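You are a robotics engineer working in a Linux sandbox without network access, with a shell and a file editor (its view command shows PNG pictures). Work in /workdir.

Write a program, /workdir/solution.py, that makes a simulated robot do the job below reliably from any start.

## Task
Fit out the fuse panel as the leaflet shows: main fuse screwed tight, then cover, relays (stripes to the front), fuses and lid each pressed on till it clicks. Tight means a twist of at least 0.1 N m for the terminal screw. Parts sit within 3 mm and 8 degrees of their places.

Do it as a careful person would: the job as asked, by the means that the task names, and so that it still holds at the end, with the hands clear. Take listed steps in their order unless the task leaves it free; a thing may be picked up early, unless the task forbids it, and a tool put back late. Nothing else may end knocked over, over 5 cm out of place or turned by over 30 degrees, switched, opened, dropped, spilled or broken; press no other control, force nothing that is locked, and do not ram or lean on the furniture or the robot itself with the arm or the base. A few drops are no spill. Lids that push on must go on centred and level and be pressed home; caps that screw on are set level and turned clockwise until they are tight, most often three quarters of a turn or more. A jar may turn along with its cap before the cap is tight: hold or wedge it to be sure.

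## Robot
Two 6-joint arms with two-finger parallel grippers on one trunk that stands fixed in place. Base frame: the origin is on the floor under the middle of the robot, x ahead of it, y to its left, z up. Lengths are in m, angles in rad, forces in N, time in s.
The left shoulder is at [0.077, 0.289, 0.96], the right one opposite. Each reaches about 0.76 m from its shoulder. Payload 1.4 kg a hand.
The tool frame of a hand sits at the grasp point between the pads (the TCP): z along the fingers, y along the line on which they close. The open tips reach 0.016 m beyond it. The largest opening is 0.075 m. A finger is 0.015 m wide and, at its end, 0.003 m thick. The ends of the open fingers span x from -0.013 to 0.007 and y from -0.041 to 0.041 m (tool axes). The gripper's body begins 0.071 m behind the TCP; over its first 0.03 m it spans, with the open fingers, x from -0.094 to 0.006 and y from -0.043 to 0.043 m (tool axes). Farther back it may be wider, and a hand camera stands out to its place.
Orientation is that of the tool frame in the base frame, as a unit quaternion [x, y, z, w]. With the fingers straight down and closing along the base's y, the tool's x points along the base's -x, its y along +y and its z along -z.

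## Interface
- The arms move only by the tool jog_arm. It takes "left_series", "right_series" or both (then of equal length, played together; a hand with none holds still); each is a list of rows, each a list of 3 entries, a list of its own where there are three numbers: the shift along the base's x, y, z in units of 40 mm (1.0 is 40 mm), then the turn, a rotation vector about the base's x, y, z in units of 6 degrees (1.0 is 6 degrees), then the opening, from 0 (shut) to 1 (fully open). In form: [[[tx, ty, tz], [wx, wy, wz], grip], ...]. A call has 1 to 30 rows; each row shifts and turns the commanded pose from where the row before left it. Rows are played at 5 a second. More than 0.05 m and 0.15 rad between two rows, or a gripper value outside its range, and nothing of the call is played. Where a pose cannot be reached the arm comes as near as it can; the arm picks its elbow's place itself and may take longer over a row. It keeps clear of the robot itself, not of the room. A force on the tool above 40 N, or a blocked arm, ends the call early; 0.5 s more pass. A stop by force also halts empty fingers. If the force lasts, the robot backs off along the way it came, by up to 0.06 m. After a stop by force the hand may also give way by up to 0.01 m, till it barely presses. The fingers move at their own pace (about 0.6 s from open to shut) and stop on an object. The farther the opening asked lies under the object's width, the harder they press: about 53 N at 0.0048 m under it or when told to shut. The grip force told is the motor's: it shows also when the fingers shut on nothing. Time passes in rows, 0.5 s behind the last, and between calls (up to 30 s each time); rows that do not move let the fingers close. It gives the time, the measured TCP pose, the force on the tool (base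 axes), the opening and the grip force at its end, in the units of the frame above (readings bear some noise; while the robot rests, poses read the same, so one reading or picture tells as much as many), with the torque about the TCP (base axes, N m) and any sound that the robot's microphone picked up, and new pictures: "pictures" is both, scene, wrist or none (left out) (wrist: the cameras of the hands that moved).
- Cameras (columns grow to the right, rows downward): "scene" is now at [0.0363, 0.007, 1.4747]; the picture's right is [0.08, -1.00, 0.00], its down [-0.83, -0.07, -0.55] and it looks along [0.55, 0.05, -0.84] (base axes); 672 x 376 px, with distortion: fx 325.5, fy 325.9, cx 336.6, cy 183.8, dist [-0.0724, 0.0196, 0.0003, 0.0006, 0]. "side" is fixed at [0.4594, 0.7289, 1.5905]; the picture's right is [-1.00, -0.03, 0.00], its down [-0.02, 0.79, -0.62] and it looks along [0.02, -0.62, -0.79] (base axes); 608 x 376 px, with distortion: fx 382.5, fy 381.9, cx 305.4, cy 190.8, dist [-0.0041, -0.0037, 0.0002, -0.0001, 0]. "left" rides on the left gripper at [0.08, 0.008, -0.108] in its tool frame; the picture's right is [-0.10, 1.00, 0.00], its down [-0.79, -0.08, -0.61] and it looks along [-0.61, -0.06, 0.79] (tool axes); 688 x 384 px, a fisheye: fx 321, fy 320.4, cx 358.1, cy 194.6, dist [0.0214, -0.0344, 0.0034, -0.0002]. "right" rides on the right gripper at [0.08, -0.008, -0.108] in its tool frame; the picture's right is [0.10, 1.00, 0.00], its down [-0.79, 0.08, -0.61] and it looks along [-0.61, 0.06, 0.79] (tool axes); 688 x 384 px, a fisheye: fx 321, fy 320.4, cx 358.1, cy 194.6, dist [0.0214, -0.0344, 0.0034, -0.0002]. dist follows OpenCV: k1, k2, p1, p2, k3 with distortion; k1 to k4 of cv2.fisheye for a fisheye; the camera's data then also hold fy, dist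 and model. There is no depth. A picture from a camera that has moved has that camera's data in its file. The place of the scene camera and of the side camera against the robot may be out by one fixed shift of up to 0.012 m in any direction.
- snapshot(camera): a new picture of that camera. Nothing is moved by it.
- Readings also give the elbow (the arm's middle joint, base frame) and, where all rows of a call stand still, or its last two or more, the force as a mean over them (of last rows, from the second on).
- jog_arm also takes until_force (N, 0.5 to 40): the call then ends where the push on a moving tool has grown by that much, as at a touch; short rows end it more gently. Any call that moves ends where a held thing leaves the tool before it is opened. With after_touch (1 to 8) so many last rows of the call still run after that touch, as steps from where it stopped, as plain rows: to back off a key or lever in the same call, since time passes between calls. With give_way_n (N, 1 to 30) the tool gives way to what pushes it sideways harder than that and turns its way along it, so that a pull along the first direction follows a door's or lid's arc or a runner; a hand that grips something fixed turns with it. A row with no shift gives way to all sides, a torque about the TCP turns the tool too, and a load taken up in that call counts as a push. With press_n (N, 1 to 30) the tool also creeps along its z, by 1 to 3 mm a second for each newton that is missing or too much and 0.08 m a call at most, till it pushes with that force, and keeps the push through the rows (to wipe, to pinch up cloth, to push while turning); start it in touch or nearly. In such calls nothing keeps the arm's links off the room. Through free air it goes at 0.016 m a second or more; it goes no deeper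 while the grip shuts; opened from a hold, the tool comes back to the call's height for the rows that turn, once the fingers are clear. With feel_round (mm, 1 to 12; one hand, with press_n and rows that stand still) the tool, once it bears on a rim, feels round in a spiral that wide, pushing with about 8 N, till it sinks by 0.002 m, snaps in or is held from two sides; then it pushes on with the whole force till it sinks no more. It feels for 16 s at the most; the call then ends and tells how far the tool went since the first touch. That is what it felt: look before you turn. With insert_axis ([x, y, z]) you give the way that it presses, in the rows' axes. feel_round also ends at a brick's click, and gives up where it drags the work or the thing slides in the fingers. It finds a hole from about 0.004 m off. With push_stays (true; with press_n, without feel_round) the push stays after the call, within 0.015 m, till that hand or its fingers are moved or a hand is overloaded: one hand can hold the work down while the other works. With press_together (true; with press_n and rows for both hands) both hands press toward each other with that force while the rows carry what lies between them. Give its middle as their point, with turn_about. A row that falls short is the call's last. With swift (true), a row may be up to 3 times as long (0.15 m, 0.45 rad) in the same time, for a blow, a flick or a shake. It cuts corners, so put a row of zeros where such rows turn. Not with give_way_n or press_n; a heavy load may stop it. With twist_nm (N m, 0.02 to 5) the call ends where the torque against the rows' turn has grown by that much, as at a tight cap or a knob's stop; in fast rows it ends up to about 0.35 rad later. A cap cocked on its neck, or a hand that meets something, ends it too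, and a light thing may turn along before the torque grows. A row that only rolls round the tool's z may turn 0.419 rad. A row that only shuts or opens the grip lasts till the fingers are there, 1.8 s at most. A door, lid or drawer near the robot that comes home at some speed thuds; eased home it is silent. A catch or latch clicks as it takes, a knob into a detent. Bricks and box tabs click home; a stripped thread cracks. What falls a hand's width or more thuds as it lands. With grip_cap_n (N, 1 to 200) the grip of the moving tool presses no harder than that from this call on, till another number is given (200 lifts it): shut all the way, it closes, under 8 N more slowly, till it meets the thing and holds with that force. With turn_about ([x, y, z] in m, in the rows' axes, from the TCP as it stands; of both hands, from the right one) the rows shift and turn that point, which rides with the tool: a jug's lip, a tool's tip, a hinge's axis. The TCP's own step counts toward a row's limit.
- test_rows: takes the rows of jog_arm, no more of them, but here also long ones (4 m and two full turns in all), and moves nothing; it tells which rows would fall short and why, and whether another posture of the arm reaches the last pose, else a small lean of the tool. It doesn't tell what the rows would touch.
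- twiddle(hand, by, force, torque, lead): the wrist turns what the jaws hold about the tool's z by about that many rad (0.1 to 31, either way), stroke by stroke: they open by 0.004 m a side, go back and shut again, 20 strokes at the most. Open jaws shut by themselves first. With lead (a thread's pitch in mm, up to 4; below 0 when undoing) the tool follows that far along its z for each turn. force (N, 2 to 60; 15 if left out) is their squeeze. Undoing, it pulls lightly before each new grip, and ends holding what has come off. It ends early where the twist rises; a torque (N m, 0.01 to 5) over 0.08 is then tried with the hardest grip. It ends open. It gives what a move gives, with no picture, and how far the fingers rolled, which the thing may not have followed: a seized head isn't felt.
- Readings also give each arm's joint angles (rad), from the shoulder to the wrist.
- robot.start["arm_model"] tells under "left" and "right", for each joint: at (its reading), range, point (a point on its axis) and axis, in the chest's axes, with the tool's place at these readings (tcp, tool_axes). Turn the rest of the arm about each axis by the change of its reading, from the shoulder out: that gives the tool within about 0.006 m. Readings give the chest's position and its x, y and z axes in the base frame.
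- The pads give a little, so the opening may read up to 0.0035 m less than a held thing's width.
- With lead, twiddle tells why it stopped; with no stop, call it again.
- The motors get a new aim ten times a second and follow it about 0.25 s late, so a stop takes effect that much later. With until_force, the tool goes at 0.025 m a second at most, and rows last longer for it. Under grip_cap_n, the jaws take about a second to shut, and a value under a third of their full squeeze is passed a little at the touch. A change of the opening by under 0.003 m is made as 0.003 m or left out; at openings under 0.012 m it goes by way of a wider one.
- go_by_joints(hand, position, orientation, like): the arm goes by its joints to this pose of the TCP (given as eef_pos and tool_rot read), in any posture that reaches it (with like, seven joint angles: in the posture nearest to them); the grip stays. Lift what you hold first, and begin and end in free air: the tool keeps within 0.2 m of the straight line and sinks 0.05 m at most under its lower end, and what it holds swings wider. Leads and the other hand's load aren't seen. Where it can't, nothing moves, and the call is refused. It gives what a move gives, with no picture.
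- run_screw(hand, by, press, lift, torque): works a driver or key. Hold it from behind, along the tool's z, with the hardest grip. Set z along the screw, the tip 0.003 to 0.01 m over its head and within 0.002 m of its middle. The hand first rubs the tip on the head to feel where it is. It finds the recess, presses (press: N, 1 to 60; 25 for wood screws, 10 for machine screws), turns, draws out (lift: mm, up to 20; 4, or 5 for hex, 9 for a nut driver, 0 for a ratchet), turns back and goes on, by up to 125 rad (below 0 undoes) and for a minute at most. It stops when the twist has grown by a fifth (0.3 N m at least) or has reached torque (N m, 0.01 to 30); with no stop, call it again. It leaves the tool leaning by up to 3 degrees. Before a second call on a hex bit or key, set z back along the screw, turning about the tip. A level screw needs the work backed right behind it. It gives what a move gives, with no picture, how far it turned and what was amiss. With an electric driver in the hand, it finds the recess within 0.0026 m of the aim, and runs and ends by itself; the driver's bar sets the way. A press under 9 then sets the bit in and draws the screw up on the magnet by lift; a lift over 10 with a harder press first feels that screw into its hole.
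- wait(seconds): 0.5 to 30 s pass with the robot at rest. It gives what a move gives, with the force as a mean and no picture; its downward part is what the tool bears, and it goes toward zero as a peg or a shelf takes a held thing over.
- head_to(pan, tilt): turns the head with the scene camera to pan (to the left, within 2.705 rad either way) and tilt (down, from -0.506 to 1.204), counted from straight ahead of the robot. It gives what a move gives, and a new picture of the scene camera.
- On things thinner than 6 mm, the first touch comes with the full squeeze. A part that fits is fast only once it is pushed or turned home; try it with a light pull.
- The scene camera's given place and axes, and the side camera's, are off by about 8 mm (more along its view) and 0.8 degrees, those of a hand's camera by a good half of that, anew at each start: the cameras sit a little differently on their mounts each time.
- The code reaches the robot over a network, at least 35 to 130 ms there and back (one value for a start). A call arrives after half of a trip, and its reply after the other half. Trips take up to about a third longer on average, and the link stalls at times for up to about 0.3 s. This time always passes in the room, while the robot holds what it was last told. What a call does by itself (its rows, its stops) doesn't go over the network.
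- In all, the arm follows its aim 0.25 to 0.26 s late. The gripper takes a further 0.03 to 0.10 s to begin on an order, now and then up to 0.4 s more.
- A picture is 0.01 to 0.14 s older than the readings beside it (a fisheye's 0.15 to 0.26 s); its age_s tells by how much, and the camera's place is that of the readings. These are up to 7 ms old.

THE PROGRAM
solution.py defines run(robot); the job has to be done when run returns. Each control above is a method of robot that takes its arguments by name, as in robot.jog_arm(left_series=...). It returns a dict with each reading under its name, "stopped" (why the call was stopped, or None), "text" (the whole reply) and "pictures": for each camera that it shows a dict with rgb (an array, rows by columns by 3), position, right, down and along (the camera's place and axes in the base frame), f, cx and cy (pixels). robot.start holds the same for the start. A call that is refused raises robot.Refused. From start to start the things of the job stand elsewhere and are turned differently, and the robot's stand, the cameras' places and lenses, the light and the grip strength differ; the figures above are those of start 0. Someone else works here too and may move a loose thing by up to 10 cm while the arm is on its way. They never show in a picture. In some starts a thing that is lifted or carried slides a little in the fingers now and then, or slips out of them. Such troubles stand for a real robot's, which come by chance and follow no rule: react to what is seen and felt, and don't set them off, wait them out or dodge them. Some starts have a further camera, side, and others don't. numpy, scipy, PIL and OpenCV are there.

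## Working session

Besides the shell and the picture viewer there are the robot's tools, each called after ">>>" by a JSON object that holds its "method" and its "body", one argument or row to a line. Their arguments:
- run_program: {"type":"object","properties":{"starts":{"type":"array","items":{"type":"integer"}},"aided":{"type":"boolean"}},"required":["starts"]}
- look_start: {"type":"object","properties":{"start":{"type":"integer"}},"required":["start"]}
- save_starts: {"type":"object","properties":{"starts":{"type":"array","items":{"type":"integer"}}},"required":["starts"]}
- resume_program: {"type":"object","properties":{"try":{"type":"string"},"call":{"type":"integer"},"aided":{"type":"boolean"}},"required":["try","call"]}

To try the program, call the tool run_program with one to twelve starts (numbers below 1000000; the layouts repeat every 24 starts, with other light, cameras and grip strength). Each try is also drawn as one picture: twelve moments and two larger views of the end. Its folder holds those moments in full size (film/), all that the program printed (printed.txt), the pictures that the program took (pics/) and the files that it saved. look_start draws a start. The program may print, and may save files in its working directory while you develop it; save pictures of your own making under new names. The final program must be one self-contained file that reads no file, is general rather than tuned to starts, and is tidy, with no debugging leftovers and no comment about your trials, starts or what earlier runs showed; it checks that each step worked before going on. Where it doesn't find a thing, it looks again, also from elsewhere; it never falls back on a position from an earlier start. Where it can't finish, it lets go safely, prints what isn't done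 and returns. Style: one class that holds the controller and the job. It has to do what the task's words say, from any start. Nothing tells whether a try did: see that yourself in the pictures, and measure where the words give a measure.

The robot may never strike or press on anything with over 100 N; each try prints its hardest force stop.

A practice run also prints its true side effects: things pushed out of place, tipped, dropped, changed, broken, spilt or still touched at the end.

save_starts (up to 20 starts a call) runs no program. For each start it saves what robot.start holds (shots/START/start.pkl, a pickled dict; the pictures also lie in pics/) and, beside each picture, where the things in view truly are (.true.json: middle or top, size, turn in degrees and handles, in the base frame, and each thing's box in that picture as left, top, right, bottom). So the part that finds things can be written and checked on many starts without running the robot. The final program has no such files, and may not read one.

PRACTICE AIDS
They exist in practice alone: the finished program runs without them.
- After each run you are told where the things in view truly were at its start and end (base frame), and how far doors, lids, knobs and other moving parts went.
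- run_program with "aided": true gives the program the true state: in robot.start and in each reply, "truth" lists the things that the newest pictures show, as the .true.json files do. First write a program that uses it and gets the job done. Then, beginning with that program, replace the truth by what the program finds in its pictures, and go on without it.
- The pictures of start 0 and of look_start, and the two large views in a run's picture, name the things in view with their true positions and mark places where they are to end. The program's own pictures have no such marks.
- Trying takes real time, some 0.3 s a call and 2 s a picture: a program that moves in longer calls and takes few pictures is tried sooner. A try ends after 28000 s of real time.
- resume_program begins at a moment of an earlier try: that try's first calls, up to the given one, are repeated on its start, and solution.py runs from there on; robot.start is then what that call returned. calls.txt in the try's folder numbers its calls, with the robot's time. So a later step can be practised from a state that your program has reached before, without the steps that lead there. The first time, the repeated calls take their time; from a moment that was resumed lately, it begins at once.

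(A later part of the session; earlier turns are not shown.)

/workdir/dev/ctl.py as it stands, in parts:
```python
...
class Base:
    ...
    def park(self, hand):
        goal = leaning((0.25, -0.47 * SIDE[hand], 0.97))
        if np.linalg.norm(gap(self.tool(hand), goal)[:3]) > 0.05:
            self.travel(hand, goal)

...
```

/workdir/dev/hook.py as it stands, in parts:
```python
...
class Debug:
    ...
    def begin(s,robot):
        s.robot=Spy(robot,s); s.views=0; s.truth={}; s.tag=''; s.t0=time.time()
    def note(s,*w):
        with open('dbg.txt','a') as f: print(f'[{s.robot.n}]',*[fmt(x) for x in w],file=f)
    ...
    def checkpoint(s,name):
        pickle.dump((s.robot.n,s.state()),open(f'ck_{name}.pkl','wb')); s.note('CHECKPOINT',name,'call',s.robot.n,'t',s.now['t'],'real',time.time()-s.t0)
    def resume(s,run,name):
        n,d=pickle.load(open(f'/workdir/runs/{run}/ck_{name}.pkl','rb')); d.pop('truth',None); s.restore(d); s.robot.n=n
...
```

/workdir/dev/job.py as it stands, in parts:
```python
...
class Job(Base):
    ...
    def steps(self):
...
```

```bash
cd /workdir && head -c 29000 dev/job.py
```

```text
from ctl import *

CORNER = np.array([6, 0, 17.3]) * MM


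def sizes(sides, **millimetres):
    return SimpleNamespace(sides=sides, **{key: value * MM for key, value in millimetres.items()})


# For each kind of part: from how many sides it can be taken, its width there, its top and foot, how deep the fingers
# take it, and the heights over its seat at which it first hovers, at which it sticks if amiss, and to which it is tried.
KINDS = {
    "main": sizes(2, width=18.6, top=10.5, foot=-3.8, depth=9, hover=25, entry=2.7, trial=-2.5),
    "screw": sizes(24, width=11.0, top=4.5, foot=-11.5, depth=5, hover=25, entry=6, trial=-1),
    "driver": sizes(4, width=31.8, top=95, foot=0, depth=35, hover=50, entry=32, trial=25),
    "cover": sizes(2, width=28.8, top=29.3, foot=0, depth=15, hover=38, entry=17, trial=11.5),
    "relay": sizes(4, width=27.5, top=26, foot=-11, depth=14, hover=32, entry=11, trial=3.5),
    "fuse": sizes(2, width=8.7, top=21.8, foot=-12.5, depth=13, hover=32, entry=12.5, trial=5),
    "lid": sizes(2, width=69.4, top=63.9, foot=0, depth=13, hover=48, entry=8.4, trial=2),
}

# The places on the panel, as the leaflet shows them.
POSTS = [flat(x * MM, -113 * MM, 15.3 * MM) for x in (25.4, -25.4)]
RELAY_PLACES = [("blue", 24, -24), ("white", 24, -70), ("white", -24, -24), ("brown", -24, -70)]
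FUSE_PLACES = [("green", 24, 112), ("yellow", 24, 81), ("red", 24, 50), ("orange", 24, 19),
               ("blue", -24, 112), ("orange", -24, 81), ("yellow", -24, 50), ("green", -24, 19)]
THREAD, HEAD, RECESS, STROKE = 5.7 * MM, 4.5 * MM, 3.3 * MM, 94 * DEG


def kind(name):
    return KINDS[name.split()[0]]


def pinch(floor, ahead, heading, tilt):
    """The tool pose at which the fingers' lowest corner is at the height floor and so far ahead of the z axis."""
    tool = leaning((0, 0, 0), 0, tilt)
    return flat(yaw=heading) @ frame(np.array([ahead, 0, floor]) - carry(tool, CORNER)) @ tool


def grasp_of(name, heading, tilt):
    size = kind(name)
    if name == "driver":
        return leaning((0, 0, 73 * MM), heading, tilt)
    ahead = -2 * MM if size is KINDS["screw"] else size.depth / 2 * np.tan(tilt) - 6 * MM / np.cos(tilt)
    return pinch(size.top - size.depth, ahead, heading, tilt)


def heading_of(tool):
    return np.arctan2(-tool[0, 1], tool[1, 1])


def eased(start, end, count):
    share = np.arange(1, count + 1) / count
    return start + (end - start) * (share / 2 + (1 - np.cos(np.pi * share)) / 4)


class Job(Base):
    # ------------------------------------------------------------ finding the parts
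    def fit_part(self, view, name, doubt, reaches=(5, 4, 3, 2, 2), start=None):
        prior = self.pose(name)
        blockers = [planes for other, thing in self.things.items() if other not in (name, "leaflet")
                    for planes in solids_of(thing.model, self.pose(other), 0.3 * MM)]
        fit = fit_edges(view, self.things[name].model, prior, doubt, blockers, start, reaches)
        change = gap(np.eye(4), inverse(prior) @ fit.pose)
        self.note("fit", name, fit.match, fit.count, change[:3] / MM, change[3:] / DEG)
        self.shown(view, self.things[name].model, fit.pose, blockers)
        return fit

    def loose_on(self, root):
        return [name for name in ("driver", "main fuse") if self.things[name].on == root and not self.things[name].found]

    def use(self, hand):
        """Takes the other hand out of the way, and gets to know this one."""
        self.park("left" if hand == "right" else "right")
        if hand not in self.learnt:
            self.learn_arm(hand)

    def overlook(self, root):
        """Finds a thing that stands on the table, and what it carries, with the nearer hand's camera."""
        place = self.pose(root)[:3, 3] * (1, 1, 0) + (0, 0, TABLE + 0.125)
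        hand = min(SIDE, key=lambda hand: np.linalg.norm(place - arm_base(hand)))
        self.use(hand)
        away = (place - arm_base(hand)) * (1, 1, 0)
        for swing, rise in ((0, 0), (20, 0.03), (-20, -0.005)):
            poses = (leaning(place + (0, 0, rise) - back * away, np.arctan2(away[1], away[0]) + swing * DEG, tilt * DEG)
                     for back in np.arange(0.03, 0.4, 0.04) for tilt in (10, 15, 20, 25, 30))
            self.travel(hand, next(pose for pose in poses if self.reachable(hand, pose) > 0.15), look=True)
            view = self.wrist_view(hand)
            if self.locate(view, root, self.loose_on(root), span=0.05):
                for name in self.loose_on(root):
                    self.fit_loose(view, name)
                self.things[root].found = True
                return
        raise Trouble(f"the {root} is not where it was seen")

    def fit_loose(self, view, name):
        """Finds how the driver stands in its hole, or the main fuse lies on its rests."""
        pose = self.pose(name)
        if name == "driver":
            over = lever(carry(pose, (0, 0, 0.02)), pose[:3, 3])
            doubt = over @ spread(np.array([1.5, 1.5, 1]), np.array([1.5, 1.5, 30])) @ over.T
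            starts = [pose @ flat(yaw=yaw * DEG) for yaw in (0, 30, -30)]
        else:
            doubt = spread(np.array([3, 2, 0.7]), np.array([0.5, 2, 4]), pose[:3, :3])
            starts = [pose]
        fit = max((self.fit_part(view, name, doubt, start=start) for start in starts), key=lambda fit: fit.match)
        if fit.match > 0.35:
            self.attach(name, self.things[name].on, fit.pose)

    def sight(self, hand, name):
        """Makes sure of where a thing is, from close by."""
        root, view = self.root(name), self.wrist_view(hand)
        loose = self.loose_on(root)
        if not self.locate(view, root, loose) and not self.locate(view, root, loose, span=0.02):
            self.things[root].found = False
            raise Trouble(f"the {root} does not show where it should")
        if name in loose:
            self.fit_loose(view, name)

    def check_hold(self, hand):
        """Finds from the hand's picture how the held thing now sits in the fingers."""
        thing, tool = self.held(hand), self.tool(hand)
        if self.opening(hand) < kind(thing.name).width - 4.5 * MM:
            raise Trouble(f"the {thing.name} has left the fingers")
        if len(thing.model.marks):
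            skew = 1.5 if thing.name == "lid" else 0.4
            over = lever(carry(tool, (0, 0, 0.008 * (thing.name != "driver"))), self.pose(thing.name)[:3, 3])
            doubt = over @ spread(np.array([0.3, 0.5, 1]), np.array([skew, 2.5, skew]), turn((0, 0, heading_of(tool)))) @ over.T
            fit = self.fit_part(self.wrist_view(hand), thing.name, doubt)
            if fit.match > 0.4:
                self.attach(thing.name, hand, fit.pose)

    # ------------------------------------------------------------ choosing a grasp
    def grasps(self, name, pose, tilts=range(0, 56, 5)):
        """The grasps of a thing at pose that an arm can reach, each with the joints' margin."""
        size = kind(name)
        for hand in SIDE:
            for heading in np.arange(size.sides) * 2 * np.pi / size.sides:
                for tilt in np.array(tilts) * DEG:
                    grasp = grasp_of(name, heading, tilt)
                    if joint_margin(hand, pose @ grasp) > -0.3:
                        margin = min(self.reachable(hand, raised(pose @ grasp, lift)) for lift in (0, 0.04))
                        if margin > 0.04:
                            yield SimpleNamespace(hand=hand, grasp=grasp, tilt=tilt, margin=margin,
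                                                  opening=min(size.width + 10 * MM, FULL_OPENING))

    def plan(self, name, pose, seats, grasps=None):
        """The best grasp with which a hand can take the thing from pose to one of the seats, or None."""
        options, boxes = [], self.obstacles([name])
        for option in self.grasps(name, pose) if grasps is None else grasps:
            for seat in seats:
                if joint_margin(option.hand, seat @ option.grasp) > -0.3:
                    margin = min(option.margin, *[self.reachable(option.hand, raised(seat @ option.grasp, lift)) for lift in (0, 0.04)])
                    cost = 4 * max(0.45 - margin, 0) + abs(option.tilt - 15 * DEG) + 0.3 * (option.hand not in self.learnt)
                    if margin > 0.04:
                        options.append(SimpleNamespace(**vars(option), seat=seat, cost=cost))
        for option in sorted(options, key=lambda option: option.cost):
            if self.clearance(option.hand, [pose @ option.grasp, option.seat @ option.grasp], option.opening, boxes) > 0.3 * MM:
                return option

    def free_spots(self, name):
        """Places on the table with room all round, the handiest first."""
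        spots = np.array([(x, y, TABLE + 0.025) for x in np.arange(0.32, 0.6, 0.02) for y in np.arange(-0.5, 0.51, 0.02)])
        boxes = [(flat(z=0.025) @ pose, corners * (1, 1, 0) + [[0, 0, -1], [0, 0, 1]]) for pose, corners in self.obstacles([name])]
        radius = np.linalg.norm(box_points(self.things[name].model)[:, :2], axis=1).max()
        room = distances(spots + (0, 0, 0.2), boxes) - radius
        cost = np.linalg.norm(spots - self.pose(name)[:3, 3], axis=1) + 2 * np.abs(spots[:, 0] - 0.4) - 3 * np.minimum(room, 0.06)
        return [flat(*spots[k, :2], TABLE - kind(name).foot) for k in np.argsort(cost) if room[k] > 0.02]

    def plan_stopover(self, name, seats):
        """A plan that sets the thing down on the table, turned so that it can go on from there to a seat."""
        pose = self.pose(name)
        grasps, best = list(self.grasps(name, pose)), None
        for spot in self.free_spots(name)[:40:4]:
            for yaw in np.arange(-180, 180, 30) * DEG:
                first = self.plan(name, pose, [spot @ flat(yaw=yaw)], grasps)
                second = first and self.plan(name, first.seat, seats)
                if second and (best is None or first.cost + second.cost < best[0]):
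                    best = first.cost + second.cost, first
            if best:
                return best[1]

    # ------------------------------------------------------------ taking, setting down and pressing
    def pick(self, name, plan):
        hand, size = plan.hand, kind(name)
        self.note("pick", name, hand, "tilt", plan.tilt / DEG, "heading", heading_of(self.pose(name) @ plan.grasp) / DEG, "margin", plan.margin)
        self.use(hand)
        self.grip[hand] = plan.opening / FULL_OPENING
        self.travel(hand, raised(self.pose(name) @ plan.grasp, size.depth + 0.022), look=True)
        self.sight(hand, name)
        self.move(hand, raised(self.pose(name) @ plan.grasp, min(size.depth + 3 * MM, 0.018)), look=True)
        self.sight(hand, name)
        self.trim(hand, 0.6)
        self.play(hand, [self.as_read(hand, raised(self.pose(name) @ plan.grasp, height))
                         for height in np.linspace(min(size.depth, 0.015), -0.5 * MM, 4)])
        off = gap(np.eye(4), inverse(self.pose(name) @ plan.grasp) @ self.tool(hand))
        self.note("hold", name, off[:3] / MM, off[3:] / DEG)
        if np.linalg.norm(off[:3]) > 4 * MM:
            raise Trouble(f"the fingers did not get round the {name}")
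        self.set_opening(hand, 0)
        self.force(hand, "shut")
        if not -4.5 * MM < self.opening(hand) - size.width < 2 * MM:
            self.set_opening(hand, plan.opening)
            raise Trouble(f"the fingers did not shut on the {name}")
        # The pads centre and square the thing; along them it stays as it was met.
        self.things[name].on = hand
        self.things[name].at = inverse(plan.grasp @ nudged(np.eye(4), off * (1, 0, 1, 0, 1, 0)))
        self.move(hand, raised(self.tool(hand), size.entry + 6 * MM), 8 * MM, trim=1)

    def holding(self, hand, pose, force=0.0):
        """The aim that puts the held thing at pose and pushes it down with force."""
        at = self.held(hand).at
        return pushing(hand, self.as_read(hand, pose @ inverse(at)), at[:3, 3], (0, 0, -force))

    def height(self, hand, seat):
        """How far the held thing is over its seat."""
        off = gap(np.eye(4), inverse(seat) @ self.pose(self.held(hand).name))
        self.note("off seat", off[:3] / MM, off[3:] / DEG, "F", np.array(self.now[f"{hand}_contact_force"]), self.now["t"])
        return off[2]

    def line_up(self, hand, root, seat, heights):
        """Brings the held thing over a seat on root, nearer and nearer, looking at both each time."""
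        name = self.held(hand).name
        for k, height in enumerate(heights):
            goal = raised(self.pose(root) @ seat, height) @ inverse(self.things[name].at)
            if k == 0 and np.linalg.norm(gap(self.tool(hand), goal)[:2]) > 0.01:
                self.travel(hand, goal, look=True)
            else:
                self.move(hand, goal, 0.01, look=True)
            self.sight(hand, root)
            self.check_hold(hand)
            self.height(hand, self.pose(root) @ seat)
        return self.pose(root) @ seat

    def feel_round(self, hand, pose, radius):
        """Slides the held thing round pose in a widening spiral, so that it drops in, and back to the middle."""
        turns = np.linspace(0.3, 3, 22)
        circle = [flat(radius * t / 3 * np.cos(2 * np.pi * t), radius * t / 3 * np.sin(2 * np.pi * t)) for t in turns]
        self.play(hand, [self.holding(hand, shift @ pose, 1.5) for shift in circle + [np.eye(4)]])

    def enter(self, hand, root, seat):
        """Lowers the held thing into its seat on root until it is guided there."""
        name = self.held(hand).name
        size = kind(name)
        for attempt in range(4):
            place = self.line_up(hand, root, seat, (size.hover, size.entry + 3.5 * MM)[attempt > 0:])
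            self.trim(hand, 0.6)
            self.play(hand, [self.holding(hand, raised(place, height)) for height in np.linspace(size.entry + 2 * MM, size.trial, 5)])
            level = 0.6 * size.entry + 0.4 * max(size.trial, 0)
            if self.height(hand, place) > level or name in ("main fuse", "lid"):
                self.feel_round(hand, raised(place, min(size.entry - 4 * MM, 0.5 * (size.entry + size.trial))), (2.5 + attempt) * MM)
                self.play(hand, [self.holding(hand, raised(place, size.trial))])
            if self.height(hand, place) < level:
                return place
        raise Trouble(f"the {name} does not go into its place")

    def release(self, hand, on, pose):
        name = self.held(hand).name
        self.attach(name, on, pose)
        self.set_opening(hand, min(kind(name).width + (5 if kind(name) is KINDS["screw"] else 9) * MM, FULL_OPENING))
        self.move(hand, raised(self.tool(hand), kind(name).depth + 8 * MM), 0.01, trim=1)

    def set_down(self, hand, pose):
        name = self.held(hand).name
        self.travel(hand, raised(pose, 0.025) @ inverse(self.things[name].at), look=True)
        self.check_hold(hand)
        self.move(hand, raised(pose, -6 * MM) @ inverse(self.things[name].at), 4 * MM, until_force=4)
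        self.height(hand, pose)
        self.trim(hand, 1)
        self.release(hand, None, pose)
        self.things[name].found = False

    def fetch(self, name, seats):
        """Takes the thing so that it can go on one of the panel's seats, and tells on which."""
        seats = [self.pose("panel") @ seat for seat in seats]
        for _ in range(4):
            if not self.things[self.root(name)].found:
                self.overlook(self.root(name))
            plan = self.plan(name, self.pose(name), seats)
            if plan:
                self.pick(name, plan)
                return plan.hand, inverse(self.pose("panel")) @ plan.seat
            plan = self.plan_stopover(name, seats)
            if plan is None:
                break
            self.pick(name, plan)
            self.set_down(plan.hand, plan.seat)
        raise Trouble(f"no grasp takes the {name} to its place")

    def press_with_tips(self, hand, name):
        """Presses on the top of a thing with shut fingers until it clicks."""
        tool, top = self.tool(hand), self.pose(name) @ flat(z=kind(name).top)
        top = flat(*top[:3, 3]) @ pinch(0, 0, heading_of(tool), np.arccos(-tool[2, 2]))
        self.grip[hand] = 0.0
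        self.move(hand, raised(top, 0.012), trim=1, still=3, look=True)
        self.locate(self.wrist_view(hand), "panel", [name])
        self.move(hand, raised(top, 2 * MM), 4 * MM)
        aim = self.as_read(hand, top)
        for force in (8, 18, 26, 32, 36):
            if self.clicked or self.play(hand, [pushing(hand, aim, CORNER, (0, 0, -f)) for f in (force - 4, force)], 1):
                break
            self.force(hand, "tips")
        self.move(hand, raised(top, 0.025), 0.01, trim=0)

    def click_in(self, name, seats):
        hand, seat = self.fetch(name, seats)
        self.clicked = False
        place = self.enter(hand, "panel", seat)
        self.play(hand, [self.holding(hand, raised(place, height)) for height in np.linspace(kind(name).trial, 0, 4)[1:]])
        for force in (14, 20, 25):
            if self.clicked or self.height(hand, place) > 0.6 * kind(name).entry and force > 14:
                break
            self.play(hand, [self.holding(hand, place, f) for f in (force - 7, force - 3, force)], 1)
        self.height(hand, place)
        self.play(hand, [self.holding(hand, place)])
        self.release(hand, "panel", place)
        if not self.clicked:
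            self.press_with_tips(hand, name)
        if not self.clicked:
            raise Trouble(f"the {name} did not click")

    # ------------------------------------------------------------ the main fuse and its screws
    def lay_main_fuse(self):
        hand, seat = self.fetch("main fuse", [flat(0, -113 * MM, 14.3 * MM, yaw) for yaw in (0, np.pi)])
        self.release(hand, "panel", self.enter(hand, "panel", seat))

    def start_screw(self, name, post):
        hand, seat = self.fetch(name, [raised(post, THREAD) @ flat(yaw=yaw * DEG) for yaw in range(0, 360, 15)])
        place = self.enter(hand, "panel", seat)
        boxes, at = self.obstacles(), self.things[name].at
        turned = list(itertools.takewhile(
            lambda pose: self.reachable(hand, pose @ inverse(at)) > 0.05 and self.clearance(hand, [pose @ inverse(at)], 0.016, boxes) > 0,
            (place @ flat(yaw=-yaw * DEG) for yaw in range(8, 57, 8))))
        self.note("start turn", len(turned) * 8)
        self.play(hand, [self.holding(hand, raised(pose, -1.5 * MM)) for pose in turned], 1)
        self.height(hand, place)
        self.release(hand, "panel", place)

    def stroke_room(self, hand, at, post):
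        """The lowest and highest yaw of the driver, held as at says, that the arm reaches over a post."""
        axis, boxes = self.pose("panel") @ raised(post, HEAD), self.obstacles(["driver"])
        away = axis[:3, 3] - arm_base(hand)
        middle = np.arctan2(away[1], away[0]) - heading_of(axis @ inverse(at))

        def free(yaw):
            tool = axis @ flat(yaw=yaw) @ inverse(at)
            return self.reachable(hand, raised(tool, 0.005)) > 0.07 and self.clearance(hand, [tool], 0.032, boxes) > 0

        return [middle + sign * 4 * DEG * len(list(itertools.takewhile(free, middle + sign * np.arange(4, 73, 4) * DEG))) for sign in (-1, 1)]

    def fetch_driver(self):
        if not self.things["stand"].found:
            self.overlook("stand")
        pose, options = self.pose("driver"), []
        for option in self.grasps("driver", pose, range(40, 76, 5)):
            if self.clearance(option.hand, [pose @ option.grasp], option.opening, self.obstacles(["driver"])) > 0:
                sweep = min(np.ptp(self.stroke_room(option.hand, inverse(option.grasp), post)) for post in POSTS)
                options.append((min(sweep, 120 * DEG) + min(option.margin, 0.4) / 4 - option.tilt / 2, option))
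        if not options:
            raise Trouble("no grasp takes the screwdriver")
        plan = max(options, key=lambda option: option[0])[1]
        self.pick("driver", plan)
        return plan.hand

    def twist(self, hand):
        """The torque with which the screw resists the driver."""
        force = self.now.get(f"{hand}_mean force", self.now[f"{hand}_contact_force"])
        return self.now[f"{hand}_ft_torque"][2] + np.cross(self.tool(hand)[:3, 3] - self.pose("driver")[:3, 3], force)[2]

    def tighten(self, hand, name, post):
        """Runs a screw down in quarter turns: the leaning hand swings round it, lifts the tip and swings back."""
        low, high = self.stroke_room(hand, self.things["driver"].at, post)
        last = (low + high - STROKE) / 2
        first, rise = last + STROKE, (inverse(post) @ self.things[name].at)[2, 3]
        self.note("strokes", (high - low) / DEG, "from", heading_of(flat(yaw=first) @ inverse(self.things["driver"].at)) / DEG)

        def tip(yaw, height, force=0.0):
            return self.holding(hand, self.pose("panel") @ raised(post, rise + HEAD + height) @ flat(yaw=yaw), force)

        def lowered(yaw):
            return [tip(yaw, 2 * MM), tip(yaw, -RECESS), tip(yaw, -RECESS - 0.5 * MM, 2.5)]

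        self.line_up(hand, "panel", raised(post, rise + HEAD) @ flat(yaw=first), (0.015, 0.004))
        self.trim(hand, 0.6)
        self.play(hand, lowered(first))
        yaw = first
        for stroke in range(1, 50):
            turning = [tip(y, -RECESS - 0.5 * MM, 2.5) for y in eased(yaw, last, max(int((yaw - last) / STROKE * 9.5), 2))]
            back = [tip(y, 4.5 * MM) for y in (last, *eased(last, first, 7))]
            stopped = self.play(hand, turning + back + lowered(first), look=stroke % 4 == 0, swift=True, twist_nm=0.13)
            self.check_grip(hand)
            if stopped:
                yaw = last + wrap(yaw_of(inverse(self.pose("panel")) @ self.pose("driver")) - last)
                self.note("stopped at", (first - yaw) / DEG, "twist", self.twist(hand))
                slack = self.twist(hand)
                for further in (4, 8, 12):
                    self.play(hand, [tip(yaw - further * DEG, -RECESS - 0.5 * MM, 4)], 2)
                    self.note("twist", self.twist(hand), self.height(hand, self.pose("panel") @ raised(post, HEAD)))
                    if self.twist(hand) > 0.25:
                        self.trim(hand, 1)
                        self.move(hand, raised(self.tool(hand), 0.015), 5 * MM, trim=1)
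                        self.things[name].at = post
                        return
                yaw = min(yaw - 12 * DEG + STROKE, first) if yaw - 12 * DEG < last + 20 * DEG else yaw - 12 * DEG
                self.play(hand, [tip(yaw, 4.5 * MM)] + lowered(yaw))
                continue
            yaw, rise = first, max(rise - 0.25 * MM, 0)
            if stroke % 4 == 0:
                self.locate(self.wrist_view(hand), "panel")
                self.check_hold(hand)
            self.note("stroke", stroke, self.height(hand, self.pose("panel") @ raised(post, rise + HEAD) @ flat(yaw=first)) / MM, self.screw_truth())
        raise Trouble(f"the {name} does not get tight")

    def check_grip(self, hand):
        if self.opening(hand) < kind(self.held(hand).name).width - 4.5 * MM:
            raise Trouble(f"the {self.held(hand).name} has left the fingers")

    def put_driver_back(self, hand, home):
        place = self.enter(hand, "stand", home)
        self.play(hand, [self.holding(hand, raised(place, height)) for height in np.linspace(0.02, -1 * MM, 5)])
        self.height(hand, place)
        self.release(hand, "stand", place)

    # ------------------------------------------------------------ the job
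    def get_ready(self):
        self.survey()
        for hand in SIDE:
            self.find_mount(hand)

    def use_driver(self):
        hand = self.fetch_driver()
        home = inverse(self.pose("stand")) @ self.pose("driver")
        for k, post in enumerate(POSTS):
            self.tighten(hand, f"screw {k}", post)
            self.checkpoint(f"tight{k}")
        self.put_driver_back(hand, flat(0, 0, 6 * MM, yaw_of(home)))

    def next_of(self, word, colour):
        return next(name for name, thing in self.things.items()
                    if name.startswith(word + " ") and name[-1].isdigit() and thing.model.spots[0][0] == colour and thing.on != "panel")

    def steps(self):
        yield "getting ready", self.get_ready
        yield "main fuse", self.lay_main_fuse
        for k, post in enumerate(POSTS):
            yield f"screw {k}", lambda: self.start_screw(f"screw {k}", post)
        yield "tightening", self.use_driver
        yield "cover", lambda: self.click_in("cover", [flat(0, -113 * MM, 0, yaw) for yaw in (0, np.pi)])
        for k, (colour, x, y) in enumerate(RELAY_PLACES):
            yield f"relay {k}", lambda: self.click_in(self.next_of("relay", colour), [flat(x * MM, y * MM)])
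        for k, (colour, x, y) in enumerate(FUSE_PLACES):
            yield f"fuse {k}", lambda: self.click_in(self.next_of("fuse", colour), [flat(x * MM, y * MM, 0, yaw) for yaw in (0, np.pi)])
        yield "lid", lambda: self.click_in("lid", [flat(0, 0, -8.4 * MM, yaw) for yaw in (0, np.pi)])
```

```bash
cd /workdir && cat dev/hook.py; cat solution.py; cat last.sh; cat tmp/crop.py; cat tmp/off.py; cat tmp/rep.py; cat tmp/dry.py; cat dev/viz.py; ls runs; ls shots | head -50
```

```text
import sys, os, pickle, time, traceback
from viz import *
np.set_printoptions(linewidth=220,suppress=True,precision=2,floatmode='fixed')
class Spy:
    def __init__(s,robot,owner): s._r=robot; s.start=robot.start; s.Refused=robot.Refused; s.n=0; s.owner=owner
    def __getattr__(s,k):
        f=getattr(s._r,k)
        def g(**kw):
            r=f(**kw)
            if k!='test_rows': s.n+=1
            s.owner.called(k,kw,r); return r
        return g
def fmt(w):
    if isinstance(w,(float,np.floating)): return f'{w:.2f}' if abs(w)>=0.1 or w==0 else f'{w:.4f}'
    return str(w)
class Debug:
    verbose=True
    def begin(s,robot):
        s.robot=Spy(robot,s); s.views=0; s.truth={}; s.tag=''; s.t0=time.time()
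    def note(s,*w):
        with open('dbg.txt','a') as f: print(f'[{s.robot.n}]',*[fmt(x) for x in w],file=f)
    def called(s,k,kw,r):
        extra=[l for l in r['text'].split('\n') if not l.startswith(('left_','right_','chest','head','t:','truth')) and 'joints allow' not in l and l.strip()]
        if extra or r.get('stopped'): s.note('   <<',k,r.get('t'),r.get('stopped') or '',' | '.join(extra)[:400])
        for t in r.get('truth') or []: s.truth[(t['name'],)]=t
        s.last_truth=r.get('truth') or getattr(s,'last_truth',[])
        with open('replies.pkl','ab') as f: pickle.dump((s.robot.n,k,kw,{a:b for a,b in r.items() if a!='pictures'}),f)
    def wrist_view(s,hand):
        v=super().wrist_view(hand); v.n=s.robot.n
        os.makedirs('v',exist_ok=True)
        pic=dict(s.now['pictures'][hand]); 
        pickle.dump((hand,dict(s.now,pictures={hand:pic}),s.state()),open(f'v/{v.n:04d}.pkl','wb'))
        return v
    def shown(s,view,part,pose,blockers=()):
        if not hasattr(view,'im'): view.im=up(view,2,1.15)
        if len(part.marks): draw(view.im,view,part,pose,2,blockers=blockers)
        os.makedirs('v',exist_ok=True)
        cv2.imwrite(f'v/{getattr(view,"n",s.robot.n):04d}.jpg',(view.im[::-1,::-1] if view.fisheye else view.im)[:,:,::-1],[1,88])
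    def state(s):
        d={k:v for k,v in s.__dict__.items() if k not in('robot','now','things','t0')}
        d['things']={k:{a:b for a,b in t.__dict__.items() if a!='model'} for k,t in s.things.items()}
        return d
    def restore(s,d):
        d=dict(d); T=d.pop('things'); s.__dict__.update(d)
        for k,t in T.items():
            if k=='screwdriver': k='stand'; t=dict(t,name=k)
            s.things[k].__dict__.update(t)
    def checkpoint(s,name):
        pickle.dump((s.robot.n,s.state()),open(f'ck_{name}.pkl','wb')); s.note('CHECKPOINT',name,'call',s.robot.n,'t',s.now['t'],'real',time.time()-s.t0)
    def resume(s,run,name):
        n,d=pickle.load(open(f'/workdir/runs/{run}/ck_{name}.pkl','rb')); d.pop('truth',None); s.restore(d); s.robot.n=n
    def tell(s,*names):
        for t in s.last_truth:
            if any(n in t['name'] for n in names): s.note('   truth',t['name'],t['centre'],'yaw',t['yaw'],'tilt',t['tilt'],t['foot_top_z'])
    def force(s,hand,label=''):
        r=s.now; T=inverse(s.pose('panel'))@s.tool(hand)
        s.note(label,'t',r['t'],'tip',carry(T,[0,0,0.016])*1e3,'F',np.array(r.get(hand+'_mean force',r[hand+'_contact_force'])),'M',np.array(r[hand+'_ft_torque']),'open',r[hand+'_opening']*1e3,r[hand+'_finger_force'])
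    def screw_truth(s): return [(t['yaw'],t['foot_top_z'][1]) for t in s.last_truth if 'terminal screw' in t['name'] and t['centre'][2]>0.775]
import sys; sys.path.insert(0,'/workdir/dev')
from job import *
from hook import *
class X(Debug,Job): pass
def run(robot):
    s=X(robot); s.begin(robot); s.resume('023_start16','last')
    try:
        h='right'; P=s.pose('panel'); name='driver'
        axis=P@flat(0.0254,-0.113,0.0253); off=np.zeros(2)
        def goal(z,yaw): return axis@flat(off[0],off[1],z*MM,yaw*DEG-s.heading)@inverse(s.things[name].at)
        def aim(z,yaw,f=0): return pushing(h,s.as_read(h,goal(z,yaw)),s.things[name].at[:3,3],(0,0,-f))
        def say(label):
            D=inverse(axis)@s.pose(name); r=s.now
            sc=[(t['yaw'],t['foot_top_z'][1],t['tilt']) for t in s.last_truth if 'terminal screw' in t['name'] and t['centre'][2]>0.775]
            s.note(label,r['t'],'tip',D[:3,3]/MM,'yaw',wrap(yaw_of(D)+s.heading)/DEG,'lean',D[:2,2]/DEG,'F',np.array(r.get(h+'_mean force',r[h+'_contact_force'])),'tw',s.twist(h,axis),sc)
        def see():
            v=s.look(h,'panel'); T=s.tool(h); over=lever(T[:3,3],s.pose(name)[:3,3]); ax=flat(yaw=np.arctan2(T[1,2],T[0,2]))[:3,:3]
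            fit=s.fit_part(v,name,over@spread(np.array([.3,.5,1]),np.array([.3,3,.3]),ax)@over.T); s.attach(name,h,fit.pose)
        def ease(a,b,n): return a+(b-a)*(0.5*np.arange(1,n+1)/n+0.25*(1-np.cos(np.pi*np.arange(1,n+1)/n)))
        top=s.top; A,B=88,-24
        s.play(h,[aim(top+4.5,70),aim(top+4.5,79),aim(top+4.5,A),aim(top+2,A)]); see(); say('over')
        s.play(h,[aim(top-3,A),aim(top-3,A,3),aim(top-3,A,6)],1); say('down')
        s.play(h,[aim(top-3,y,6) for y in (82,76,70)],2); say('turned')
        s.checkpoint('entered')
        for y in np.arange(65,-25,-5):
            s.play(h,[aim(top-3,y,6)],2); say(f'to {y}')
            if 'crack' in s.now['text'] or s.twist(h,axis)>0.8: break
        s.play(h,[aim(top-3,y+20,6)],2); say('back')
        see()
    except Exception: s.note(traceback.format_exc()); raise
#!/bin/bash
d=$(ls -d /workdir/runs/* | tail -1); echo $d; cat $d/dbg.txt
import sys,cv2,numpy as np,glob
# usage: crop.py run n1 n2 ... [--box x0,y0,x1,y1] [--cols k] [--k zoom]
a=sys.argv[1:]; opt={'--box':'400,130,960,560','--cols':'2','--k':'1'}
for k in list(opt):
    if k in a: i=a.index(k); opt[k]=a[i+1]; del a[i:i+2]
run=glob.glob(f'/workdir/runs/{a[0]}*')[0]; x0,y0,x1,y1=map(int,opt['--box'].split(',')); c=int(opt['--cols']); k=float(opt['--k'])
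ims=[]
for n in a[1:]:
    im=cv2.imread(f'{run}/v/{int(n):04d}.jpg')[y0:y1,x0:x1].copy(); im=cv2.resize(im,None,fx=k,fy=k,interpolation=cv2.INTER_AREA if k<1 else cv2.INTER_CUBIC); cv2.putText(im,n,(4,16),0,0.5,(0,255,255),1,cv2.LINE_AA); ims.append(im)
while len(ims)%c: ims.append(ims[0]*0)
cv2.imwrite('/workdir/tmp/a.png',np.vstack([np.hstack(ims[i:i+c]) for i in range(0,len(ims),c)]))
import sys,glob; sys.path.insert(0,'/workdir/dev')
from job import *
from hook import *
import types
class X(Debug,Job):
    def note(s,*w):
        if s.verbose: print(*[fmt(x) for x in w])
    def shown(s,*a,**k): pass
def load(run,n,cls=X):
    d=glob.glob(f'/workdir/runs/{run}*')[0]
    hand,now,state=pickle.load(open(f'{d}/v/{n:04d}.pkl','rb'))
    s=cls(types.SimpleNamespace(start=now)); s.restore(state); s.now=now
    s.play=lambda *a,**k: None
    v=super(Debug,s).wrist_view(hand)
    return s,v
import sys; sys.path.insert(0,'/workdir/dev')
from hook import *
def replies(run):
    out=[]
    with open(f'/workdir/runs/{run}/replies.pkl','rb') as f:
        while True:
            try: out.append(pickle.load(f))
            except EOFError: return out
def rd(r,h): return frame(r[f"{h}_eef_pos"], Rotation.from_quat(r[f"{h}_tool_rot"]).as_matrix())
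from off import *
import sys,time
L=pickle.load(open('layouts.pkl','rb'))
def mean_pose(T,word,z,dyaw=90,off=(0,0)):
    t=[t for t in T if word(t['name'])]
    return t
def setup(n):
    st=pickle.load(open(f'../shots/{n}/start.pkl','rb')); s=X(SimpleNamespace(start=st)); s.verbose=False
    s.errors={h:np.zeros(18) for h in SIDE}; s.learnt=set(SIDE)
    for k,a in L[n]['at'].items(): s.things['stand' if k=='screwdriver' else k].at=a
    T=L[n]['truth']
    def one(name): return next((t for t in T if t['name']==name),None)
    if n==18: s.things['panel'].at=flat(0.53,0.02,PLATE); s.things['leaflet'].at=flat(0.75,0,TABLE)
    if n==21: s.things['panel'].at=flat(0.465,-0.02,PLATE); s.things['leaflet'].at=flat(0.70,0,TABLE)
    miss=[]
    for name,key in (('cover','terminal cover'),('lid','fuse panel lid'),('stand','stubby screwdriver'),('tray','main fuse')):
        t=one(key)
        if t: s.things[name].at=flat(*t['centre'][:2],TABLE,wrap((t['yaw']+90+(16.7 if name=='stand' else 0))*DEG,np.pi))
        else: miss.append(name)
    return s,miss
if __name__=='__main__':
  for n in map(int,sys.argv[1:]) if len(sys.argv)>1 else range(24):
    s,miss=setup(n); out=[]; t0=time.time()
    def fetch(name,seats):
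        seats=[s.pose('panel')@x for x in seats]; p=s.plan(name,s.pose(name),seats); tag=''
        if not p:
            q=s.plan_stopover(name,seats)
            if q: s.attach(name,None,q.seat); p=s.plan(name,s.pose(name),seats); tag='*'
        out.append(f'{name[0]}{tag}{p.hand[0].upper()}{p.tilt/DEG:.0f}' if p else f'!!{name}({len(list(s.grasps(name,s.pose(name))))})')
        s.attach(name,'panel',p.seat if p else seats[0])
    s.click_in=fetch
    fetch("main fuse", [flat(0, -113 * MM, 14.3 * MM, yaw) for yaw in (0, np.pi)])
    for k,post in enumerate(POSTS): fetch(f'screw {k}',[raised(post, THREAD) @ flat(yaw=yaw * DEG) for yaw in range(0, 360, 15)])
    s.things['stand'].found=True
    s.pick=lambda name,p: out.append(f'D{p.hand[0].upper()}{p.tilt/DEG:.0f}:'+'/'.join(f'{np.ptp(s.stroke_room(p.hand,inverse(p.grasp),post))/DEG:.0f}' for post in POSTS))
    try: s.fetch_driver()
    except Trouble as e: out.append('!!driver')
    for k,(label,f) in enumerate(s.steps()):
        if k>=5: f()
    print(n,' '.join(out),miss,f'{time.time()-t0:.0f}s',flush=True)
from core import *
import pickle, json
def up(view,k=2.0,gain=1.2):
    return np.ascontiguousarray(np.clip(cv2.resize(view.rgb,None,fx=k,fy=k,interpolation=cv2.INTER_CUBIC)*gain,0,255).astype(np.uint8))
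def draw(im,view,part,pose,k=2.0,col=(0,255,0),blockers=()):
    m=visible_marks(view,part,pose,blockers)
    for u in project(view,carry(pose,m[:,:3])):
        cv2.circle(im,tuple(int(round(v*16)) for v in (u+.5)*k-.5),int(16*max(1,k/3.5)),col,-1,cv2.LINE_AA,4)
    return im
def zoom(view,point,half=60,k=4,parts=(),gain=1.2,halfy=None):
    im=up(view,k,gain)
    for a in parts: draw(im,view,a[0],a[1],k,*a[2:])
    u=(project(view,np.array(point,float))*k).astype(int); h=int(half*k); hy=int((halfy or half)*k)
    u=np.clip(u,0,np.array(im.shape[1::-1]))
    im=cv2.copyMakeBorder(im,hy,hy,h,h,0)[u[1]:u[1]+2*hy,u[0]:u[0]+2*h]
    return np.ascontiguousarray(im[::-1,::-1] if view.fisheye else im)
def sheet(ims,cols,path='tmp/a.png',labels=None):
    ims=[np.ascontiguousarray(i) for i in ims]
    if labels:
        for im,l in zip(ims,labels): cv2.putText(im,str(l),(4,16),0,0.5,(255,255,0),1,cv2.LINE_AA)
    while len(ims)%cols: ims.append(ims[0]*0)
    cv2.imwrite(path,np.vstack([np.hstack(ims[i:i+cols]) for i in range(0,len(ims),cols)])[:,:,::-1])
def ortho(view,pose,z,size,res):
    a=np.arange(size[0]/2,-size[0]/2,-res); b=np.arange(size[1]/2,-size[1]/2,-res)
    A,B=np.meshgrid(a,b,indexing='ij')
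    return sample(view.rgb,project(view,carry(pose,np.stack([A,B,A*0+z],-1))))
def grid(im,size,res,step=0.005):
    im=np.ascontiguousarray(np.clip(im,0,255).astype(np.uint8))
    for a in np.arange(-0.2,0.2001,step):
        for b in np.arange(-0.2,0.2001,step):
            big=abs(a/step/4-round(a/step/4))<.01 and abs(b/step/4-round(b/step/4))<.01
            cv2.circle(im,(int(round((size[1]/2-b)/res)),int(round((size[0]/2-a)/res))),2 if big else 0,(255,0,0) if abs(a)+abs(b)<1e-6 else (0,255,255),-1)
    return im
003_start1
004_start1
005_start16
006_start1
006_start10
006_start16
007_start16
008_start0
008_start1
008_start10
008_start11
008_start2
008_start3
008_start4
008_start5
008_start6
008_start7
008_start8
008_start9
009_start16
010_start16
011_start16
012_start16
013_start16
014_start16
015_start16
016_start16
017_start16
018_start16
019_start16
020_start16
021_start16
022_start16
023_start16
024_start16
025_start16
0
1
10
11
12
13
14
15
16
17
18
19
2
20
21
22
23
3
4
5
6
7
8
9
```

View /workdir/start0/pics/000_scene.png

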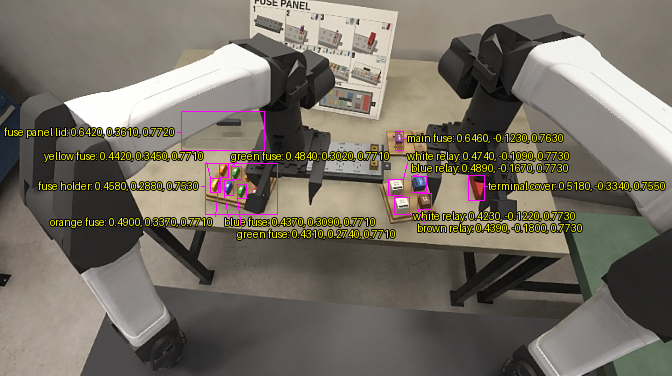

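```bash
cd /workdir && cat > solution.py <<'EOF'
import sys; sys.path.insert(0,'/workdir/dev')
from job import *
from hook import *
RESUME=None
STOP=None
class X(Debug,Job): pass
def run(robot):
    s=X(robot); s.begin(robot); first=0
    if RESUME: s.resume(*RESUME); first=s.step
    try:
        for k,(label,f) in enumerate(s.steps()):
            if k<first: continue
            s.step=k; s.note('=====',k,label,s.now['t'],'cpu',time.process_time())
            if k: s.checkpoint(f's{k}')
            if k==STOP: break
            f()
        for h in SIDE: s.park(h)
    except Exception: s.note(traceback.format_exc())
EOF
sed -i 's/^STOP=None/STOP=4/' solution.py
```

```text
(no output)
```

>>> {"method": "run_program", "body": {
  "starts": [16],
  "aided": true
}}

```text
start 16: the program ran to its end; ended at 97 s after 47 calls; force stops 0; side effects: none; picture: runs/026_start16/film.png
truly, at the start (base frame, m): main fuse middle [0.581, -0.187, 0.763], turned -81.0 degrees; green fuse middle [0.44, 0.332, 0.771], turned -91.0 degrees; yellow fuse middle [0.393, 0.369, 0.771], turned -91.0 degrees; red fuse middle [0.391, 0.261, 0.771], turned -91.0 degrees; orange fuse middle [0.439, 0.296, 0.771], turned -91.0 degrees; blue fuse middle [0.392, 0.333, 0.771], turned -91.0 degrees; orange fuse middle [0.441, 0.368, 0.771], turned -91.0 degrees; yellow fuse middle [0.439, 0.26, 0.771], turned -91.0 degrees; green fuse middle [0.391, 0.297, 0.771], turned -91.0 degrees; blue relay middle [0.372, -0.259, 0.773], turned -172.0 degrees; white relay middle [0.312, -0.206, 0.773], turned -82.0 degrees; white relay middle [0.363, -0.199, 0.773], turned -82.0 degrees; brown relay middle [0.32, -0.266, 0.773], turned 8.0 degrees; terminal screw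 middle [0.611, -0.241, 0.76], turned -81.0 degrees; terminal cover middle [0.571, -0.374, 0.755], turned 52.0 degrees; fuse panel lid middle [0.555, 0.327, 0.772], turned -95.0 degrees
truly, at the end (base frame, m): main fuse middle [0.465, -0.103, 0.787], turned -91.0 degrees; green fuse middle [0.44, 0.332, 0.771], turned -91.0 degrees; yellow fuse middle [0.393, 0.369, 0.771], turned -91.0 degrees; red fuse middle [0.391, 0.261, 0.771], turned -91.0 degrees; orange fuse middle [0.439, 0.296, 0.771], turned -91.0 degrees; blue fuse middle [0.392, 0.333, 0.771], turned -91.0 degrees; orange fuse middle [0.441, 0.368, 0.771], turned -91.0 degrees; yellow fuse middle [0.439, 0.26, 0.771], turned -91.0 degrees; green fuse middle [0.391, 0.297, 0.771], turned -91.0 degrees; blue relay middle [0.372, -0.259, 0.773], turned -172.0 degrees; white relay middle [0.312, -0.206, 0.773], turned -82.0 degrees; white relay middle [0.363, -0.199, 0.773], turned -82.0 degrees; brown relay middle [0.32, -0.266, 0.773], turned 8.0 degrees; terminal screw middle [0.439, -0.103, 0.788], turned -98.0 degrees; terminal screw middle [0.491, -0.103, 0.787], turned -146.0 degrees; terminal cover middle [0.571, -0.374, 0.755], turned 52.0 degrees
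```

```bash
cd /workdir && ./last.sh
```

```text
/workdir/runs/026_start16
[0] ===== 0 getting ready 0.00 cpu 0.39
[0] travel room 61.12 lift 0
[2] survey panel [0.44 0.02] 0.00 0.63
[2] survey leaflet [0.66 0.02] 4.00 0.98
[2] survey stand [ 0.38 -0.40] 84.00 0.88
[2] survey fuse rack [0.39 0.32] 0.00 0.62
[2] survey relay rack [ 0.32 -0.22] 6.00 0.69
[2] survey tray [ 0.56 -0.18] 6.00 0.71
[2] survey cover [ 0.56 -0.37] -36.00 0.74
[2] survey lid [0.53 0.34] 0.00 0.79
[3] mount right 0.91 [-0.61 -0.54  5.75 -4.01 -0.79  1.89]
[4] mount right 0.87 [-0.61 -0.43  5.68 -2.10 -2.06  5.28]
[5] mount left 0.96 [ 8.98  1.40 -5.62  2.92 -3.41 -2.13]
[6] mount left 0.98 [ 9.01  1.37 -5.64  2.30 -2.92 -2.98]
[6] ===== 1 main fuse 9.80 cpu 2.62
[6] CHECKPOINT s1 call 6 t 9.80 real 20.79
[6] travel room 104.65 lift 0
[7] locate panel 0.90 497 [ 18.75 -26.64  -9.44] [-3.09  3.35  0.50]
[7] travel room 72.51 lift 0
[8] locate panel 0.86 301 [-0.23  0.99  0.80] [0.25 0.23 0.08]
[8] travel room 40.60 lift 0
[9] locate panel 0.87 331 [-0.84  2.44  0.73] [0.43 0.20 0.32]
[9] travel room 39.19 lift 0
[10] locate panel 0.80 320 [ 0.10  1.82 -0.70] [ 0.00 -0.06 -0.02]
[10] travel room 45.04 lift 0
[11] locate tray 0.46 87 [-13.41  -1.19  -3.75] [0.13 0.28 2.94]
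[11] travel room 97.17 lift 0
[12] locate tray 0.78 84 [-3.12 -1.32  0.27] [-0.04 -0.01  3.29]
[12] fit main fuse 0.81 123 [ 0.59  0.87 -0.13] [-0.07 -0.44 -0.34]
[12] pick main fuse right tilt 25.00 heading 8.95 margin 0.66
[12] travel room 24.49 lift 0
[13] locate tray 0.66 176 [-0.88  2.15 -0.48] [-0.23  0.01 -0.00]
[13] fit main fuse 0.78 126 [ 0.31 -0.82 -0.01] [-0.04  0.65 -0.61]
[14] locate tray 0.67 170 [0.44 0.23 0.12] [-0.15 -0.11  0.01]
[14] fit main fuse 0.73 99 [-0.01 -0.07 -0.27] [0.04 0.22 0.48]
[15] hold main fuse [0.18 0.41 0.97] [0.08 0.38 0.08]
[16] shut t 33.70 tip [ 117.83 -195.79   -7.28] F [1.92 0.48 0.31] M [ 0.02  0.03 -0.01] open 17.90 53.40
[17] travel room 24.11 lift 0.0500
[18] locate panel 0.87 366 [ 0.23 -1.05 -0.02] [0.07 0.08 0.01]
[18] fit main fuse 0.69 72 [ 0.01 -0.24  2.14] [-0.01  0.63  0.03]
[18] off seat [-0.27  0.50 26.56] [-0.01  0.88  0.47] F [ 0.10  0.10 -0.30] 37.50
[19] locate panel 0.85 329 [-0.19 -1.03 -1.13] [-0.04  0.12 -0.04]
[19] fit main fuse 0.66 71 [ 0.04  0.19 -0.20] [ 0.03 -0.37 -0.01]
[19] off seat [1.21 0.15 7.61] [ 0.17 -0.36 -0.19] F [ 0.00 -0.20 -0.50] 39.00
[20] off seat [0.53 1.00 0.10] [-0.07 -0.36 -0.14] F [0.40 0.20 7.10] 40.80
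[22] off seat [0.59 0.69 0.04] [-0.07 -0.14 -0.14] F [-0.40 -0.10  3.80] 46.80
[24] ===== 2 screw 0 48.70 cpu 7.05
[24] CHECKPOINT s2 call 24 t 48.70 real 99.25
[24] pick screw 0 right tilt 30.00 heading 9.31 margin 0.63
[24] travel room 29.45 lift 0.0300
[25] locate tray 0.62 160 [ 0.96  0.67 -1.11] [-0.19  0.06 -0.52]
[26] locate tray 0.63 189 [-0.15  0.22 -0.88] [-0.28  0.06  0.15]
[27] hold screw 0 [-1.37 -0.08 -0.74] [-0.22 -0.23 -0.27]
[28] shut t 57.00 tip [ 151.69 -248.70   -1.42] F [0.08 0.00 0.29] M [-0.01  0.04  0.03] open 9.50 52.70
[29] travel room 40.34 lift 0.0750
[30] locate panel 0.88 256 [ 0.09 -1.36 -0.79] [ 0.03  0.14 -0.10]
[30] off seat [-0.76  1.18 27.23] [0.00 0.28 0.14] F [-1.20 -0.80  0.30] 61.70
[31] locate panel 0.85 258 [ 0.67 -0.96 -0.19] [-0.05  0.15 -0.14]
[31] off seat [-0.39  0.75 10.03] [-0.00  0.13  0.05] F [-2.00 -1.10 -0.20] 63.00
[32] off seat [ 0.44  0.92 -1.40] [-0.00  0.12  0.05] F [-3.80 -1.50  1.80] 64.70
[32] off seat [ 0.44  0.92 -1.40] [-0.00  0.12  0.05] F [-3.80 -1.50  1.80] 64.70
[32] start turn 56
[33] off seat [ 1.61 -0.01 -0.22] [ -0.19  -0.30 -55.92] F [-3.60 -1.60  2.30] 67.00
[35] ===== 3 screw 1 69.00 cpu 10.66
[35] CHECKPOINT s3 call 35 t 69.00 real 146.77
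[35] pick screw 1 right tilt 20.00 heading 8.96 margin 0.59
[35] travel room 23.94 lift 0.0300
[36] locate tray 0.61 184 [ 0.61 -0.29 -0.95] [-0.13 -0.01 -0.17]
[37] locate tray 0.57 155 [-0.42  1.22 -0.34] [-0.09 -0.04  0.45]
[38] hold screw 1 [0.52 0.27 1.07] [-0.11 -0.00 -0.11]
[39] shut t 78.60 tip [ 108.98 -253.88   -5.20] F [-1.16 -0.24 -0.10] M [-0.02 -0.05 -0.03] open 9.50 52.60
[40] travel room 40.90 lift 0.0750
[41] locate panel 0.88 406 [-0.29 -1.02 -0.53] [-0.01  0.03 -0.00]
[41] off seat [-1.30  1.60 27.27] [ 0.34 -0.13  0.44] F [-0.90  0.90  1.00] 83.00
[42] locate panel 0.87 378 [ 0.31 -0.84 -0.51] [-0.01  0.05 -0.08]
[42] off seat [-1.25 -0.65 10.49] [ 0.29 -0.07  0.15] F [-0.20  0.60  0.90] 84.30
[43] off seat [ 0.39  1.22 -0.22] [ 0.17 -0.18  0.24] F [0.10 0.20 0.50] 86.10
[43] off seat [ 0.39  1.22 -0.22] [ 0.17 -0.18  0.24] F [0.10 0.20 0.50] 86.10
[43] start turn 8
[44] off seat [ 0.55  1.57 -2.03] [ 0.55  0.37 -7.77] F [-0.90 -0.40 -0.40] 87.10
[46] ===== 4 tightening 93.60 cpu 14.09
[46] CHECKPOINT s4 call 46 t 93.60 real 205.25
[46] travel room 30.83 lift 0
```

```bash
cd /workdir && sed -i "s/^STOP=.*/STOP=5/; s/^RESUME=.*/RESUME=('026_start16','s4')/" solution.py
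```

```text
(no output)
```

>>> {"method": "resume_program", "body": {
  "try": "026_start16",
  "call": 46,
  "aided": true
}}

```text
start 16: the program ran to its end; ended at 115 s after 6 calls; force stops 0; side effects: none; picture: runs/027_start16/film.png
truly, at the start (base frame, m): main fuse middle [0.581, -0.187, 0.763], turned -81.0 degrees; green fuse middle [0.44, 0.332, 0.771], turned -91.0 degrees; yellow fuse middle [0.393, 0.369, 0.771], turned -91.0 degrees; red fuse middle [0.391, 0.261, 0.771], turned -91.0 degrees; orange fuse middle [0.439, 0.296, 0.771], turned -91.0 degrees; blue fuse middle [0.392, 0.333, 0.771], turned -91.0 degrees; orange fuse middle [0.441, 0.368, 0.771], turned -91.0 degrees; yellow fuse middle [0.439, 0.26, 0.771], turned -91.0 degrees; green fuse middle [0.391, 0.297, 0.771], turned -91.0 degrees; blue relay middle [0.372, -0.259, 0.773], turned -172.0 degrees; white relay middle [0.312, -0.206, 0.773], turned -82.0 degrees; white relay middle [0.363, -0.199, 0.773], turned -82.0 degrees; brown relay middle [0.32, -0.266, 0.773], turned 8.0 degrees; terminal screw middle [0.611, -0.241, 0.76], turned -81.0 degrees; terminal cover middle [0.571, -0.374, 0.755], turned 52.0 degrees; fuse panel lid middle [0.555, 0.327, 0.772], turned -95.0 degrees
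truly, at the end (base frame, m): main fuse middle [0.465, -0.103, 0.787], turned -91.0 degrees; green fuse middle [0.44, 0.332, 0.771], turned -91.0 degrees; yellow fuse middle [0.393, 0.369, 0.771], turned -91.0 degrees; red fuse middle [0.391, 0.261, 0.771], turned -91.0 degrees; orange fuse middle [0.439, 0.296, 0.771], turned -91.0 degrees; blue fuse middle [0.392, 0.333, 0.771], turned -91.0 degrees; orange fuse middle [0.441, 0.368, 0.771], turned -91.0 degrees; yellow fuse middle [0.439, 0.26, 0.771], turned -91.0 degrees; green fuse middle [0.391, 0.297, 0.771], turned -91.0 degrees; blue relay middle [0.372, -0.259, 0.773], turned -172.0 degrees; white relay middle [0.312, -0.206, 0.773], turned -82.0 degrees; white relay middle [0.363, -0.199, 0.773], turned -82.0 degrees; brown relay middle [0.32, -0.266, 0.773], turned 8.0 degrees; terminal screw middle [0.491, -0.103, 0.787], turned -146.0 degrees; terminal cover middle [0.571, -0.374, 0.755], turned 52.0 degrees; fuse panel lid middle [0.555, 0.327, 0.772], turned -95.0 degrees
```

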